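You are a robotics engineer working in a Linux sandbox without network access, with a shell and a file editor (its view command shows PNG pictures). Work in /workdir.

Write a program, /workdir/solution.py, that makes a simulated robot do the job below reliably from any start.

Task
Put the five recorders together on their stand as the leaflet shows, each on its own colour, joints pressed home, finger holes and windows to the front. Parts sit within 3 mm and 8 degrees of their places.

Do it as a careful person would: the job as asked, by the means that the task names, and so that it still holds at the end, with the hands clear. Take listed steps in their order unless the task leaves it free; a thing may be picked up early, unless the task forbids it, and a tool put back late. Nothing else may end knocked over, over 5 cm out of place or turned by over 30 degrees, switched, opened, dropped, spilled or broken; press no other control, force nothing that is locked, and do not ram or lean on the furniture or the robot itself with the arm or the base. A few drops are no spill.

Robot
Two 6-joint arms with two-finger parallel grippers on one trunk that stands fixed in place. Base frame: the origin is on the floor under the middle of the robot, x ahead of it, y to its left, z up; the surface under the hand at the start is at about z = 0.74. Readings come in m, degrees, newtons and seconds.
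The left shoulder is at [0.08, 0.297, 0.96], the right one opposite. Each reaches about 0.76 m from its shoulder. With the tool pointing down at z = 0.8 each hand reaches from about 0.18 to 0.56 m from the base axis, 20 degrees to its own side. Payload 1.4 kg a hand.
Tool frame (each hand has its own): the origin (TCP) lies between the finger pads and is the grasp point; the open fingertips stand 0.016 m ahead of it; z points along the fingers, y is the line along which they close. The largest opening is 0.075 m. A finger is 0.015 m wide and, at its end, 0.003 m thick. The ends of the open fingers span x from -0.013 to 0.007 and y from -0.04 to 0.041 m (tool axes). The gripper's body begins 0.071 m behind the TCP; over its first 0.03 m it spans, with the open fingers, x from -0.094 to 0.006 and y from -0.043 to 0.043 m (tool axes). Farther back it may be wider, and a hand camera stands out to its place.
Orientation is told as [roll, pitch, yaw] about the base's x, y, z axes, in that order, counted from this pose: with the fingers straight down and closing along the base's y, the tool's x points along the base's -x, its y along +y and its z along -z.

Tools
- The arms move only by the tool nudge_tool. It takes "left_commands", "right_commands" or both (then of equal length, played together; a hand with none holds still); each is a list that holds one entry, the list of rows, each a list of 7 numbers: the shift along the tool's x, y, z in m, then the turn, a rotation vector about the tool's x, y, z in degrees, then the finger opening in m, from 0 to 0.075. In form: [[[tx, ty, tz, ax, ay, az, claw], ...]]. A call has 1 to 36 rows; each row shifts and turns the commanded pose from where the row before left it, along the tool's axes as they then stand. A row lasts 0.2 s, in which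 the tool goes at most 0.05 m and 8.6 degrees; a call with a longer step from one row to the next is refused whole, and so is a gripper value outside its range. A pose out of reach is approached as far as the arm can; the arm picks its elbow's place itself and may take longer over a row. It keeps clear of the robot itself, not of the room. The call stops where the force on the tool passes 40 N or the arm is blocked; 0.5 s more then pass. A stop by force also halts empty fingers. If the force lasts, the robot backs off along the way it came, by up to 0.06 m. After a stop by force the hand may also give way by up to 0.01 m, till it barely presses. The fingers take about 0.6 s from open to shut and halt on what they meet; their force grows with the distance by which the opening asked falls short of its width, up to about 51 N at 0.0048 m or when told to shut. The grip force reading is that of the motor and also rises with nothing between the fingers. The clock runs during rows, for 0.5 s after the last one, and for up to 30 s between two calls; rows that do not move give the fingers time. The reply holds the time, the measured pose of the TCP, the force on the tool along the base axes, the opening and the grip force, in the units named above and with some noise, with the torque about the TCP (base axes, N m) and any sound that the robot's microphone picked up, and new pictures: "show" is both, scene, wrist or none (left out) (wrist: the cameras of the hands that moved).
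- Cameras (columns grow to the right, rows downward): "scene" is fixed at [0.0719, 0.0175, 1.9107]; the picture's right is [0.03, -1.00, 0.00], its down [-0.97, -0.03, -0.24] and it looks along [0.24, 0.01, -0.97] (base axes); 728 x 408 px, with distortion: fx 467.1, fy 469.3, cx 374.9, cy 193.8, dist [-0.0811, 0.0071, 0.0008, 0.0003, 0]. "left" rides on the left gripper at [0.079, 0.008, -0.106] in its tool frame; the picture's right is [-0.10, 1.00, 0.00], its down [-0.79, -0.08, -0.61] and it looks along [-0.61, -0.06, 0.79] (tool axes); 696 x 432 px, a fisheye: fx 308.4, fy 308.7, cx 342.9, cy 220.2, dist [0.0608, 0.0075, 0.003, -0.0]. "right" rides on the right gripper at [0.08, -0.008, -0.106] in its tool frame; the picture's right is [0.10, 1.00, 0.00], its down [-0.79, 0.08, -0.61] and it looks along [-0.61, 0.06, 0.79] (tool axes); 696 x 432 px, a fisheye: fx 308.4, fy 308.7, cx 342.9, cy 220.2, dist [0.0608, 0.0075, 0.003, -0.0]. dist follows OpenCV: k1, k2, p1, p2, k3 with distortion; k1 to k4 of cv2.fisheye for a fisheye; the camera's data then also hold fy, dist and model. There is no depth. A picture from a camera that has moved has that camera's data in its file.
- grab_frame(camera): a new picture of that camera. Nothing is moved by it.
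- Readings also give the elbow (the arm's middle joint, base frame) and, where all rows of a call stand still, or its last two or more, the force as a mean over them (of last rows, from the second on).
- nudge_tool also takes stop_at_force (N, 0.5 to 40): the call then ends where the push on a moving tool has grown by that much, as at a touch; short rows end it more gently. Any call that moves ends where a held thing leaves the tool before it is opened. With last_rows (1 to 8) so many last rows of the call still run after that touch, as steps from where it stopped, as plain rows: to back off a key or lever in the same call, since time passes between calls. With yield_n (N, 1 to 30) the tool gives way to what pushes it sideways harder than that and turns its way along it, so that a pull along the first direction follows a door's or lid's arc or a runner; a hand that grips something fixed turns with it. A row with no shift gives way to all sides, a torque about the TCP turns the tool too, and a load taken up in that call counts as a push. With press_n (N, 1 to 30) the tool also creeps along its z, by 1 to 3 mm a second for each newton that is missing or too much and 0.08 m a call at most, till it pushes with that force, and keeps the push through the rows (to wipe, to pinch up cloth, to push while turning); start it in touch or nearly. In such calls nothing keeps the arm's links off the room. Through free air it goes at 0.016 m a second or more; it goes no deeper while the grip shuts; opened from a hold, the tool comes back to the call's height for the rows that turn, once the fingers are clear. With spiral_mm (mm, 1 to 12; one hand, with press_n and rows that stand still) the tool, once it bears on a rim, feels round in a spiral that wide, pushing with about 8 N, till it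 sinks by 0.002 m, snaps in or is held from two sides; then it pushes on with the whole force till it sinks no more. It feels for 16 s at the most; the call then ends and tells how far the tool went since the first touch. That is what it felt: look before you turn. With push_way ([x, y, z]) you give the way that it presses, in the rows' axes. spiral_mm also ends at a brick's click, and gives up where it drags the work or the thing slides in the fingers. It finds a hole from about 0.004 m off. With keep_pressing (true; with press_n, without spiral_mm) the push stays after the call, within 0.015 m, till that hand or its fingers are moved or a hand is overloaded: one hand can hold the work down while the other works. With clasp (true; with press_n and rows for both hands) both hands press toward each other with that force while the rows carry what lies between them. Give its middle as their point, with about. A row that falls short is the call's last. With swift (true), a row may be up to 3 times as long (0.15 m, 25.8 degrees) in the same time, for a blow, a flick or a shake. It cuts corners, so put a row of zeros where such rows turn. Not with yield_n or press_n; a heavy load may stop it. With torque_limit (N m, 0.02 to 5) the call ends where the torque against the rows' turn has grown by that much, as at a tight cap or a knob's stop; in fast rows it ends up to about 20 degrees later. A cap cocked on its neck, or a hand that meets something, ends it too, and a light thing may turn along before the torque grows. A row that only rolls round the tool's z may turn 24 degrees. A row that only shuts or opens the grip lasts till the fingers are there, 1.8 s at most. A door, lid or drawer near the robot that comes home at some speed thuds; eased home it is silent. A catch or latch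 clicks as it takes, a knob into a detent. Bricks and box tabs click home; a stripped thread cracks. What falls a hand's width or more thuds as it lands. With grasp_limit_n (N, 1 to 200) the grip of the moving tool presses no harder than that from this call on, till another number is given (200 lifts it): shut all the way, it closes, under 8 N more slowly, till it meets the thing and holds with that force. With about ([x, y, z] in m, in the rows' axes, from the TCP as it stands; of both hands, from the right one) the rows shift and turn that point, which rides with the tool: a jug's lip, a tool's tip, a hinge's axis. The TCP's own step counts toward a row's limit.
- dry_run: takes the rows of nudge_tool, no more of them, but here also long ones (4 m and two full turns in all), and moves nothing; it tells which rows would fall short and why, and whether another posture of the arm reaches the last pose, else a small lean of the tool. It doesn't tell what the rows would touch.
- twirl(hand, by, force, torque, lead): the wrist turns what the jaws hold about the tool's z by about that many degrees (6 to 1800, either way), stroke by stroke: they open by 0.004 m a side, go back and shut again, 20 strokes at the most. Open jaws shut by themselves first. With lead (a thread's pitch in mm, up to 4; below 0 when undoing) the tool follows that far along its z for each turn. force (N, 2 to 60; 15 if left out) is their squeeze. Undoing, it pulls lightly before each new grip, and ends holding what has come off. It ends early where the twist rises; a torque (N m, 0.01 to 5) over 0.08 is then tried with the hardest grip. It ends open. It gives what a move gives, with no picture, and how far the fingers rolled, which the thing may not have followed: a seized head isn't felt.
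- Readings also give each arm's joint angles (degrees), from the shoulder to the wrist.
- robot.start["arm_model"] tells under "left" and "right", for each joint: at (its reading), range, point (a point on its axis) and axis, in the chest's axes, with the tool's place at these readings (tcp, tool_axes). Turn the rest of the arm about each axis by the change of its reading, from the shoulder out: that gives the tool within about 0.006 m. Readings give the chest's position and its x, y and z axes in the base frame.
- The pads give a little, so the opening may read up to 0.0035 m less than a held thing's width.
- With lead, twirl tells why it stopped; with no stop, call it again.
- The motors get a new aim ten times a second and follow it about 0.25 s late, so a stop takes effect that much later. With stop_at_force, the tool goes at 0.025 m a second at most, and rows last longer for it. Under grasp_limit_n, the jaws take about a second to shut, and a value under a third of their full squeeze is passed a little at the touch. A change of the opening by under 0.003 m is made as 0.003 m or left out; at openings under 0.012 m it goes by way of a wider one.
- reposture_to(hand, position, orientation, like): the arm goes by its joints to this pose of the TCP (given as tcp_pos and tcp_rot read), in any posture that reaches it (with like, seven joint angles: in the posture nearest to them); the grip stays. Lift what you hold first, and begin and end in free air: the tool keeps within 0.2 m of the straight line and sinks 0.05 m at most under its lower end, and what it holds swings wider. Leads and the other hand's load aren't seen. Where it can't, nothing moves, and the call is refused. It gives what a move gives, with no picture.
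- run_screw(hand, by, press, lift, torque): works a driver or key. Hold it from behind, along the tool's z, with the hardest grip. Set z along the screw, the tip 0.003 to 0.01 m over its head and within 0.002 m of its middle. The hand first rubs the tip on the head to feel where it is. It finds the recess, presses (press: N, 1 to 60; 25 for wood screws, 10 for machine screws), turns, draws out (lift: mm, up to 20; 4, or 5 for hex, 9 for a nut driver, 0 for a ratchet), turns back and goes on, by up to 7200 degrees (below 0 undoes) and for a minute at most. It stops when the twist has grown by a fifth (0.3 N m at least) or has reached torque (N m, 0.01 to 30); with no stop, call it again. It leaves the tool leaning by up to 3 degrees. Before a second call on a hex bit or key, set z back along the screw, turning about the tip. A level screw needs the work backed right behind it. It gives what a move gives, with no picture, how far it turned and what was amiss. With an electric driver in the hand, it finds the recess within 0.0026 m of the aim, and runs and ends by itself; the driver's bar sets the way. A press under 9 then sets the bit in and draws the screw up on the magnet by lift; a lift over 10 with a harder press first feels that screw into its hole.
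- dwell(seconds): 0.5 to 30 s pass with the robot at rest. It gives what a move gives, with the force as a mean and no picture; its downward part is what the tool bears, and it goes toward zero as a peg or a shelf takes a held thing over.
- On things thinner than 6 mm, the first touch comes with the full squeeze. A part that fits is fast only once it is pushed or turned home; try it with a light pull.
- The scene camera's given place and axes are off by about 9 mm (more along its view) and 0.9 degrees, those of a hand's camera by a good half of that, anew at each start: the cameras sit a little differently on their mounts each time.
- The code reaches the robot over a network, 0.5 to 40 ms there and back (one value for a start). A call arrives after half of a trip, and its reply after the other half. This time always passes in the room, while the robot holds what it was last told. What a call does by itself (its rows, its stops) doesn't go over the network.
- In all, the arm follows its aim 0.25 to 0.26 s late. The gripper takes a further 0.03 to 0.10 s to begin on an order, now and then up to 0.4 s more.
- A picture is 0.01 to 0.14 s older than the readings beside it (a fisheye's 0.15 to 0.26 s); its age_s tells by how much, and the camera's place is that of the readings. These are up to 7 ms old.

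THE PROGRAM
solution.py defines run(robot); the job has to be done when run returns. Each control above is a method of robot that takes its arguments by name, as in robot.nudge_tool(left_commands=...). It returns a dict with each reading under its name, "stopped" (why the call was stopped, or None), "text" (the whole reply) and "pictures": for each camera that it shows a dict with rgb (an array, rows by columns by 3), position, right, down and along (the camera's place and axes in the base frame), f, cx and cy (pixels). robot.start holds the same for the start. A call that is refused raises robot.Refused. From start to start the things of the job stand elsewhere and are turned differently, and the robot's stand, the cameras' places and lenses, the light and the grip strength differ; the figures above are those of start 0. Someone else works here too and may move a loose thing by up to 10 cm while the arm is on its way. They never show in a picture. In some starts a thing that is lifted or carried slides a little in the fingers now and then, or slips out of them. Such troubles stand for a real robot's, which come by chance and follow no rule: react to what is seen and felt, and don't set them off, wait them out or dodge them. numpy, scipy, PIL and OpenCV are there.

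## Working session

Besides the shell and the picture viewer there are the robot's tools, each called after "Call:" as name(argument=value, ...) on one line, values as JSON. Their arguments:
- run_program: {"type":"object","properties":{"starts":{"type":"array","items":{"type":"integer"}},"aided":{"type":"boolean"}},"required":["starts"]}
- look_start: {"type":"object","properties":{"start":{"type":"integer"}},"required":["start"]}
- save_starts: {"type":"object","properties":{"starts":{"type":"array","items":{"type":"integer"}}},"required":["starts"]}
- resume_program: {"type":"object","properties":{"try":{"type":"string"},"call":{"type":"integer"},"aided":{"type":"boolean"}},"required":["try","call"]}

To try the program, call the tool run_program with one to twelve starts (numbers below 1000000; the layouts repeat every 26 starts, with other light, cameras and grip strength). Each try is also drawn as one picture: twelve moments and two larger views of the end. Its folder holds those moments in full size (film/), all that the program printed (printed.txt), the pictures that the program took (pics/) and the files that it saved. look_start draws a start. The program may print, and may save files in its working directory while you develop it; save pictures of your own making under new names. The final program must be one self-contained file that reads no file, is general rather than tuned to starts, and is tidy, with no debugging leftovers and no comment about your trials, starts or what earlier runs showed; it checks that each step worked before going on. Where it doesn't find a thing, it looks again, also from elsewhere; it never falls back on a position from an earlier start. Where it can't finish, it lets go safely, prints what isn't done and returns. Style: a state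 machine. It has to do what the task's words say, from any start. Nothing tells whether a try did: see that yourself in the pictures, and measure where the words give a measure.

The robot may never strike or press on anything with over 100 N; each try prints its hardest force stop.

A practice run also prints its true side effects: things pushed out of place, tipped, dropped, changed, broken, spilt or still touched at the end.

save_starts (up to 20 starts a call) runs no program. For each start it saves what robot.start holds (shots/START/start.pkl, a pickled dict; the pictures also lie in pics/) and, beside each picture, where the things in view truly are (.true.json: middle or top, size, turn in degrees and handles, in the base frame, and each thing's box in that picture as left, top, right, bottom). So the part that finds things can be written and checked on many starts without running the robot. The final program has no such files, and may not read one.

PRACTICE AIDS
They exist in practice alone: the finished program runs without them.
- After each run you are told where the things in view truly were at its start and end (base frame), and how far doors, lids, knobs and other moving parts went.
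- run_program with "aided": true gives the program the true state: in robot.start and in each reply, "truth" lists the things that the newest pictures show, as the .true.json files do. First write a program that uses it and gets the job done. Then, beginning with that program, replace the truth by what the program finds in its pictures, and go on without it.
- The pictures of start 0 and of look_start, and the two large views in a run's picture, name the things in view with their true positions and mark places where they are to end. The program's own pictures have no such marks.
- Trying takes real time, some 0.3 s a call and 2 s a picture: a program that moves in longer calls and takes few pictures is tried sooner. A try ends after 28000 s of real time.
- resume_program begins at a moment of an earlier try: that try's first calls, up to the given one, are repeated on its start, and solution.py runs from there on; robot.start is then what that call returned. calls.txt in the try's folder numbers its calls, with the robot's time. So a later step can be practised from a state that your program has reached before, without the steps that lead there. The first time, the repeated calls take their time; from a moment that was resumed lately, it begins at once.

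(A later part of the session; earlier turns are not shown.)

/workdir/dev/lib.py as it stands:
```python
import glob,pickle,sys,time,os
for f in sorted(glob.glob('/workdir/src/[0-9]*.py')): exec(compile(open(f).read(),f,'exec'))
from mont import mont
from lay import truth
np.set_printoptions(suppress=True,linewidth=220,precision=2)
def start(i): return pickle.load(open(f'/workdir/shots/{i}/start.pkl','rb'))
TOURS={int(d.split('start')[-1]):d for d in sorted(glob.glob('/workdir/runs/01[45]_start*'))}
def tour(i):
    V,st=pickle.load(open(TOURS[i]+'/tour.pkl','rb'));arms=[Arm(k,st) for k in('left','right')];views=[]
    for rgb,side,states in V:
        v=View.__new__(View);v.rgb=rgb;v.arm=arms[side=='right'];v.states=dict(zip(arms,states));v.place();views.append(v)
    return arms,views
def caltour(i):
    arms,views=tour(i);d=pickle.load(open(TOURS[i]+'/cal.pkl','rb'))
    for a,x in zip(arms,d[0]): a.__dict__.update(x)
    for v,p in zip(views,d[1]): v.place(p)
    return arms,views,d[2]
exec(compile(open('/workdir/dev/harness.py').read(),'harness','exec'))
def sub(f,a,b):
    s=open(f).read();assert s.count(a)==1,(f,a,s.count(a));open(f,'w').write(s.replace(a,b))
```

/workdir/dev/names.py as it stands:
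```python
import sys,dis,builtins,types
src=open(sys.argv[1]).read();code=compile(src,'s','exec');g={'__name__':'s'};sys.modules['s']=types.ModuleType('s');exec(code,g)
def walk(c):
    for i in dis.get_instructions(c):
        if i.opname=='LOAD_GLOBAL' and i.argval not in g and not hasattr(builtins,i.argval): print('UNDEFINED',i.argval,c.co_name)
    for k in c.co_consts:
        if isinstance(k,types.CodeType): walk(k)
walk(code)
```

```bash
cd /workdir; wc -l src/*; cat src/50_scene.py
```

```text
    13 src/00_head.py
   162 src/10_geometry.py
   139 src/15_parts.py
   171 src/20_arm.py
   136 src/25_rig.py
    80 src/30_view.py
   116 src/35_calibration.py
   184 src/40_fitting.py
    81 src/45_search.py
   303 src/50_scene.py
   126 src/55_room.py
   215 src/60_plan.py
    68 src/70_pilot.py
   401 src/80_job.py
  2195 total


# --------------------------------------------------------------------- scene

SEEN = 0.42                                                       # support from which a fit is believed
GLIMPSED = 0.27                                                   # support that will do where a part is expected
CLEARLY = 0.07                                                    # more support that a freer fit must have


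def loose(part, shift, rise, tilt):
    """The freedom, for fit(), of a part that rests somewhere. Only a head's outline tells its spin."""
    spin = 15 * shift if part.kind == "head" and not part.sure else 0.0001
    if part.upright:
        return frame(part.point(0)), [shift, shift, rise, tilt, tilt, spin]
    across = unit(np.cross(part.pose[:3, 2], Z))
    axes = np.column_stack([across, np.cross(part.pose[:3, 2], across), part.pose[:3, 2]])
    return frame(part.point(0.5), axes), [shift, rise, shift, tilt, 20 * shift, spin]


def gripped(part, shift):
    """The freedom, for fit(), of a part between the fingers."""
    axis = part.place[:3, 2]
    across = unit(np.cross(Y, axis))
    spin = 15 if part.kind == "head" and not part.sure else 0.01
    return (frame(rotation=np.column_stack([across, np.cross(axis, across), axis])),
            np.multiply([1, 0.5, 1, 15 if part.kind == "foot" else 8, 25, spin], shift))


class Scene:
    """What is known of the things on the table."""

    def __init__(self):
        shapes = {(kind, small): Shape(kind, small) for kind in KINDS for small in (False, True)}
        self.parts = {(colour, kind): Part(colour, kind, shapes[kind, colour in SMALL], faced=kind in ("seat", "head"))
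                      for kind in ("seat", "body", "head", "foot") for colour in COLOURS}
        self.fixtures = {"table": Solid(frame((0.5, 0, TABLE - 0.1)), (1, 2, 0.1)),
                         "plate": PLATE, "trunk": Solid(frame((-0.08, 0, 1.3)), 0.5 * Z, 0.05)}
        self.table_spots = np.zeros((0, 3))

    def of_kind(self, kind):
        return [self.parts[colour, kind] for colour in COLOURS]

    @property
    def pieces(self):
        return [part for part in self.parts.values() if part.kind != "seat"]

    @property
    def known(self):
        return [part for part in self.parts.values() if part.place is not None]

    def besides(self, part):
        return [other for other in self.known if other is not part]

    def mate(self, part):
        """What a part belongs on."""
        return self.parts[part.colour, KINDS[KINDS.index(part.kind) - 1]]

    def stack(self, part):
        """A part and those joined to it below."""
        return [part] + (self.stack(self.mate(part)) if part.joined else [])

    def off_nest(self, part):
        """From where a part's lower end belongs to where it is."""
        mate = self.mate(part)
        return part.point(0) - carry(mate.pose, mate.shape.nest * Z)

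    def seated(self, part):
        """Whether a part is on the one below it, and that on its peg; a head needn't be all the way down."""
        if part.kind == "seat":
            return True
        if part.place is None or part.pose[2, 2] < 0.99 or not self.seated(self.mate(part)):
            return False
        aside = np.linalg.norm((part.point(0) - self.parts[part.colour, "seat"].point(0))[:2])
        return aside < 0.011 and -0.007 < self.off_nest(part)[2] < (0.016 if part.kind == "head" else 0.007)

    def cover(self, part):
        """The part that sits on this one, or None."""
        return next((other for other in self.pieces if self.mate(other) is part and self.seated(other)), None)

    def due(self, part):
        """Whether something is amiss with a part that can be put right now."""
        free = not (self.cover(part) and self.cover(part).joined)
        return self.fault(part) and free and self.seated(part if part.joined else self.mate(part))

    def turns(self, part):
        """By how much a part and each of those joined to it are turned from the front."""
        front = yaw(self.parts[part.colour, "seat"].pose)
        return np.unwrap([wrap(yaw(each.pose) - front) for each in self.stack(part)])

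    def off_front(self, part):
        return (self.turns(part).min() + self.turns(part).max()) / 2

    def fault(self, part):
        """What is still amiss with a part, or None. A recorder is trued up finely once it is whole."""
        if not self.seated(part):
            return "is not in its place"
        if not part.joined and part.kind != "foot":
            return "is not pressed home"
        askew = np.abs(self.turns(part)).max() > (4 if part.kind == "head" else 10) * DEG
        if not part.faced or askew and abs(self.off_front(part)) > 1.5 * DEG:
            return "does not face the front"
        return None

    def due_pose(self, part):
        """Where a part belongs: in line with the one below, and once joined to that, facing front with it."""
        mate = self.mate(part)
        if part.joined:
            return about(part.point(0), -self.off_front(part)) @ part.pose
        if not self.seated(mate):
            return self.due_pose(mate) @ frame(mate.shape.nest * Z)
        facing = yaw(self.parts[part.colour, "seat"].pose) + self.off_front(mate)
        return frame(carry(mate.pose, mate.shape.nest * Z), turn(2, facing))

    def shown(self, part, view):
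        """The share of a part that nothing hides in a view."""
        probes = carry(part.pose_in(view), np.outer(np.arange(0.1, 1, 0.2), Z) * part.shape.length)
        clear = in_sight(view, probes, self.besides(part))
        rays = probes + np.geomspace(0.06, 0.9, 12)[:, None, None] * (view.eye - probes)
        for solid in self.fixtures.values():
            clear &= (solid.distance(rays) > 0).all(0)
        return clear.mean()

    def nearest(self, part, views, count=7):
        """The closest views of a part."""
        views = sorted(views, key=lambda view: np.linalg.norm(view.eye - part.point(0.5)))
        return tuple(itertools.islice((view for view in views if self.shown(part, view) > 0.5), count))

    def let_go(self, part):
        """Notes that a part, with those joined to it, rests where it is."""
        for each in reversed(self.stack(part)):
            each.place, each.holder, each.sure = each.pose, None, False
            if self.seated(each):
                settling = self.off_nest(each) * [1, 1, each.joined or each.kind != "head"]
                each.place = frame(each.point(0) - settling, turn(2, yaw(each.pose)))

    def glimpse(self, part, views, enough):
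        """The pose in which some views show a resting part about where it should be, or None."""
        place = None
        for shift in (0.002, 0.007):
            trial = replace(part)
            support = fit({trial: loose(trial, shift, shift / 2, 3 * shift)}, views, self.known, 2 * shift)[0]
            if support > enough:
                enough, place = support + CLEARLY, trial.place
            if support > SEEN:
                break
        return place

    def sight(self, part, views):
        """Brings a resting part's pose up to date; tells whether the views show it about there."""
        place = self.glimpse(part, views, GLIMPSED + 0.03)
        if place is not None:
            for below in self.stack(part)[1:]:
                below.place = about(below.point(0), yaw(place) - yaw(part.pose)) @ below.place
            part.place = place
        return place is not None

    def face_stack(self, part, views):
        """Finds where a part and those joined to it face; a window can't be told from the fingers beside it."""
        stack = self.stack(part)
        before = [each.place for each in stack]
        spins = {each: yaw(inverse(place) @ each.place) for each, place in zip(stack, before)
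                 if not (each.kind == "head" and each.holder) and face(each, views, self.besides(each), not part.joined)}
        for each, place in zip(stack, before):
            if part.joined and each not in spins:
                each.place, each.faced = place @ frame(rotation=turn(2, np.mean([*spins.values()] or 0))), True

    def gauge(self, part, views, mate=None):
        """Measures how a part lies in the fingers, and with that where its mate stands."""
        axis = part.place[:3, 2]
        slips = [frame(), twist([0, 0, 0, *np.cross(Y, axis) * axis[1]]),
                 *frame(np.outer([-0.012, 0.012, -0.024, -0.036], axis)), *frame(rotation=turn(1, [-0.35, 0.35]))]
        enough, best = GLIMPSED, None
        for shift, slip in [(0.002, frame())] + [(0.006, slip) for slip in slips]:
            trials = [replace(part, place=slip @ part.place)] + ([replace(mate)] if mate else [])
            slacks = {each: gripped(each, shift) if each.holder else loose(each, 0.002, 0.001, 0.01) for each in trials}
            support = fit(slacks, views, self.known, 2 * shift)
            if support[0] > enough and support.min() > GLIMPSED:
                enough, best = support[0] + CLEARLY, trials
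            if enough > SEEN + 2 * CLEARLY:
                break
        if not best:
            raise Hitch("it isn't seen in the fingers as it should be")
        for each, trial in zip((part, mate), best):
            each.place = trial.place
            self.face_stack(each, views)

    def gone(self, views):
        """The loose parts that these views should show and don't."""
        for part in self.known:
            if not part.holder and not self.seated(part):
                clear = [view for view in views
                         if np.linalg.norm(view.eye - part.point(0.5)) < 0.38 and self.shown(part, view) == 1]
                if clear and self.glimpse(part, clear, GLIMPSED) is None:
                    yield part

    def find_leaflet(self, points):
        """The leaflet is the plane on the table that bears most of the matched spots."""
        points = points[Solid(frame((0.72, 0, 0.93)), (0.28, 0.6, 0.17)).near(points, 0)]
        if len(points) < 30:
            raise Hitch("no leaflet is seen")
        terms = np.column_stack([points[:, 1:], np.ones(len(points))])
        picks = DICE.integers(len(points), size=(300, 3))
        near = np.abs(points[:, 0] - (np.linalg.pinv(terms[picks]) @ points[picks, :1])[..., 0] @ terms.T) < 0.003
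        near = near[near.sum(1).argmax()]
        back = unit(np.r_[1, -np.linalg.lstsq(terms[near], points[near, 0], rcond=None)[0][:2]])
        axes = np.column_stack([back, unit(np.cross(Z, back)), np.cross(back, unit(np.cross(Z, back)))])
        low, high = np.percentile(points[near] @ axes, [3, 97], axis=0) + [[-0.001, -0.025, -0.057], [0.12, 0.022, 0.017]]
        self.fixtures["leaflet"] = Solid(frame(axes @ (low + high) / 2, axes), (high - low) / 2)

    def find_stand(self, votes, views):
        stand, seats = votes.stand(), self.of_kind("seat")
        for seat, spot in zip(seats, SEATS):
            seat.place = stand @ frame(spot)
        support = np.array([fit({seat: loose(seat, 0.01, 0.01, 0.001)}, self.nearest(seat, views), reach=0.012)[0]
                            for seat in seats])
        if np.median(support) < 0.3:
            raise Hitch("the stand is not seen")
        spots = np.array([seat.point(0) for seat in seats])
        row = np.median([unit(b - a) for a, b in itertools.combinations(spots, 2)], axis=0)
        axes = turn(2, np.arctan2(-row[0], row[1]))
        stand = frame(np.median(spots - SEATS @ axes.T, axis=0), axes)
        for seat, spot in zip(seats, SEATS):
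            seat.place = stand @ frame(spot)
        self.fixtures["stand"] = Solid(stand @ frame(-STAND_SIZE / 2 * Z), STAND_SIZE / 2)

    def find_supports(self):
        """The drying board's pegs are where bodies stand raised; there is table as far as things are on it."""
        for body in self.of_kind("body"):
            if body in self.known and body.upright and abs(body.point(0)[2] - TABLE - BOARD_SIZE[2]) < 0.008:
                self.fixtures[f"peg of the {body}"] = Solid(frame(body.point(0) + BOARD_PEG / 2 * Z), BOARD_PEG / 2 * Z, 0.005)
        pegs = [solid.pose[:2, 3] for name, solid in self.fixtures.items() if name.startswith("peg")]
        if pegs:
            (x, y), (first, second), angle = cv2.minAreaRect(np.float32(pegs))
            axes = turn(2, (angle + 90 * (first < second)) * DEG)
            self.fixtures["board"] = Solid(frame((x, y, TABLE + BOARD_SIZE[2] / 2), axes), BOARD_SIZE / 2)
        things = np.vstack([self.table_spots] + [part.point(0.5) for part in self.known])
        axes = [np.arange(low, high, 0.015) for low, high in zip(things.min(0)[:2], things.max(0)[:2])]
        self.table_spots = np.stack(np.meshgrid(*axes, TABLE), -1).reshape(-1, 3)

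    def find(self, parts, votes, views):
        """Looks for parts wherever their colours show."""
        for part in parts:
            part.place = None
        for name in ("stand", "leaflet"):
            votes.strike(self.fixtures[name], 0.007)
        for part in self.known:
            votes.strike(part.solid, 0.004)
        for effort, part in itertools.product((3, 36), parts):
            if part.place is not None:
                continue
            guesses = [pose for _, pose in sorted(votes.guesses(part, 5), key=lambda guess: -guess[0])[:8]]
            for pose in (guesses[:1] + guesses[:3]) * 7:
                middle = frame(carry(pose, part.shape.length / 2 * Z))
                guesses.append(middle @ twist(DICE.normal(0, [0.012, 0.012, 0, 0, 0, 0.15])) @ inverse(middle) @ pose)
            best = (SEEN + 0.15 / effort, None)
            for guess in guesses[:effort]:
                best = max([best, *self.try_out(part, guess, views)], key=lambda result: result[0])
                if best[0] > SEEN + 0.06:
                    break
            part.place = best[1]
            if part.place is not None:
                votes.strike(part.solid, 0.004)

    def retrieve(self, part, haunts, middle, views):
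        """Seeks a missing part at some likely poses, then round a spot on the table; tells whether it is found."""
        for part.place in haunts:
            if self.sight(part, views):
                break
        else:
            part.faced, part.sure, part.joined, part.doubt = part.kind == "head", False, False, 0.0
            self.find([part], Votes(views, np.clip(middle[:2] + [[-0.24], [0.24]], *TABLE_CORNERS)), views)
            if part.place is None:
                return False
        self.face_stack(part, views)
        self.find_supports()
        return True

    def try_out(self, part, guess, views):
        """Fits from a guessed pose, both ways round if it is a lying one: their support and pose."""
        flipped = guess @ frame(part.shape.length * Z, turn(1, np.pi))
        for start in [guess] if guess[2, 2] > 0.9 else [guess, flipped]:
            trial = replace(part, place=start)
            near = self.nearest(trial, views)
            support = fit({trial: loose(trial, 0.01, 0.007, 0.05)}, near, self.known, 0.014)[0]
            apart = all(other.solid.distance(trial.point(0.5)) > 0.003 for other in self.known if other.kind != "seat")
            if not (apart and len(near) > 1 and support > GLIMPSED):
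                continue
            yield support, trial.place
            for spin in AROUND[6::6] if part.kind == "head" else ():
                rolled = replace(trial, place=trial.place @ frame(rotation=turn(2, spin)))
                yield fit({rolled: loose(rolled, 0.007, 0.004, 0.02)}, near, self.known, 0.006)[0] - 0.02, rolled.place

    def slope(self):
        """The motion that lays the plane on which the parts rest onto the table's."""
        floors = {"seat": STAND_SIZE[2], "body": BOARD_SIZE[2]}
        terms = np.array([[*part.point(0.5)[:2], 1] for part in self.known])
        heights = np.array([(part.point(0)[2] if part.upright else part.point(0.4)[2] - part.shape.radius)
                            - floors.get(part.kind, 0) - TABLE for part in self.known])
        weights = np.ones(len(terms))
        for _ in range(20):
            plane = np.linalg.lstsq(terms * weights[:, None], heights * weights, rcond=None)[0]
            weights = 1 / np.hypot(terms @ plane - heights, 0.001)
        return frame((TABLE - plane[2]) * Z) @ twist([0, 0, 0, -plane[1], plane[0], 0]) @ frame(-TABLE * Z)
```

```bash
cd /workdir; cat dev/y15.py; cat dev/mk.sh; ls runs; df -h . | tail -1
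```

```text
from lib import *
import lib
cv2.setNumThreads(1);Scene.face_stack=lambda *a:None;L=[];f0=lib._fit
def _f(sl,*a):
    r=f0(sl,*a);L.append((r,list(sl)[0].place));return r
lib._fit=_f
for d in sorted(glob.glob(f'/workdir/runs/{sys.argv[1]}_start*')):
    run=os.path.basename(d);out=[];N=0
    for n,st,b,T in records(run,'looks'):
        if st not in('lift','align','set_down','insert'): continue
        job,vs=loads(b);p=job.part;L.clear();N+=1;t=T.get(str(p))
        try: job.scene.gauge(p,vs,job.move.target.mate if st in('align','insert') else None)
        except Hitch: out.append(f'{n}{p.colour[:2]}{p.kind[0]}FAIL');continue
        k=[i for i,l in enumerate(L) if l[1] is p.place][0]
        if k>2: out.append(f"{n}{p.colour[:2]}{p.kind[0]}#{k}:{max(l[0][0] for l in L[:3]):.2f}>{L[k][0][0]:.2f}/dz{(p.point(.5)[2]-t['centre'][2])*1e3:.0f}")
    print(run,N,*out[:12],flush=True)
# usage: mk.sh 'extra python line(s)'
cd /workdir; cat src/[0-9]*.py dev/harness.py > solution.py; printf '%s\n' "$@" >> solution.py; python dev/names.py solution.py
002_start1
004_start0
005_start0
006_start0
006_start2
007_start0
008_start0
009_start0
010_start0
011_start0
012_start0
013_start0
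014_start1
015_start0
015_start11
015_start13
015_start18
015_start20
015_start21
015_start22
015_start24
015_start4
015_start6
015_start9
016_start24
017_start0
018_start0
019_start10
019_start12
019_start2
019_start3
019_start5
019_start7
019_start8
020_start2
021_start0
021_start2
021_start5
021_start8
022_start2
023_start2
024_start2
024_start5
025_start2
025_start5
026_start0
026_start1
026_start2
026_start3
026_start6
026_start9
027_start0
027_start1
027_start2
027_start3
027_start6
027_start9
028_start11
028_start14
028_start15
028_start16
028_start17
028_start19
028_start20
028_start23
028_start25
029_start10
029_start14
029_start16
029_start19
029_start20
029_start23
029_start4
029_start8
030_start10
030_start16
030_start27
030_start28
030_start29
030_start30
030_start31
030_start8
031_start12
031_start13
031_start16
031_start18
031_start21
031_start22
031_start24
031_start7
032_start24
033_start16
033_start21
033_start23
033_start24
033_start3
033_start4
033_start6
033_start8
034_start3
035_start0
035_start1
035_start13
035_start2
035_start5
035_start7
/dev/vda        252G  4.1G   78G   6% /
```

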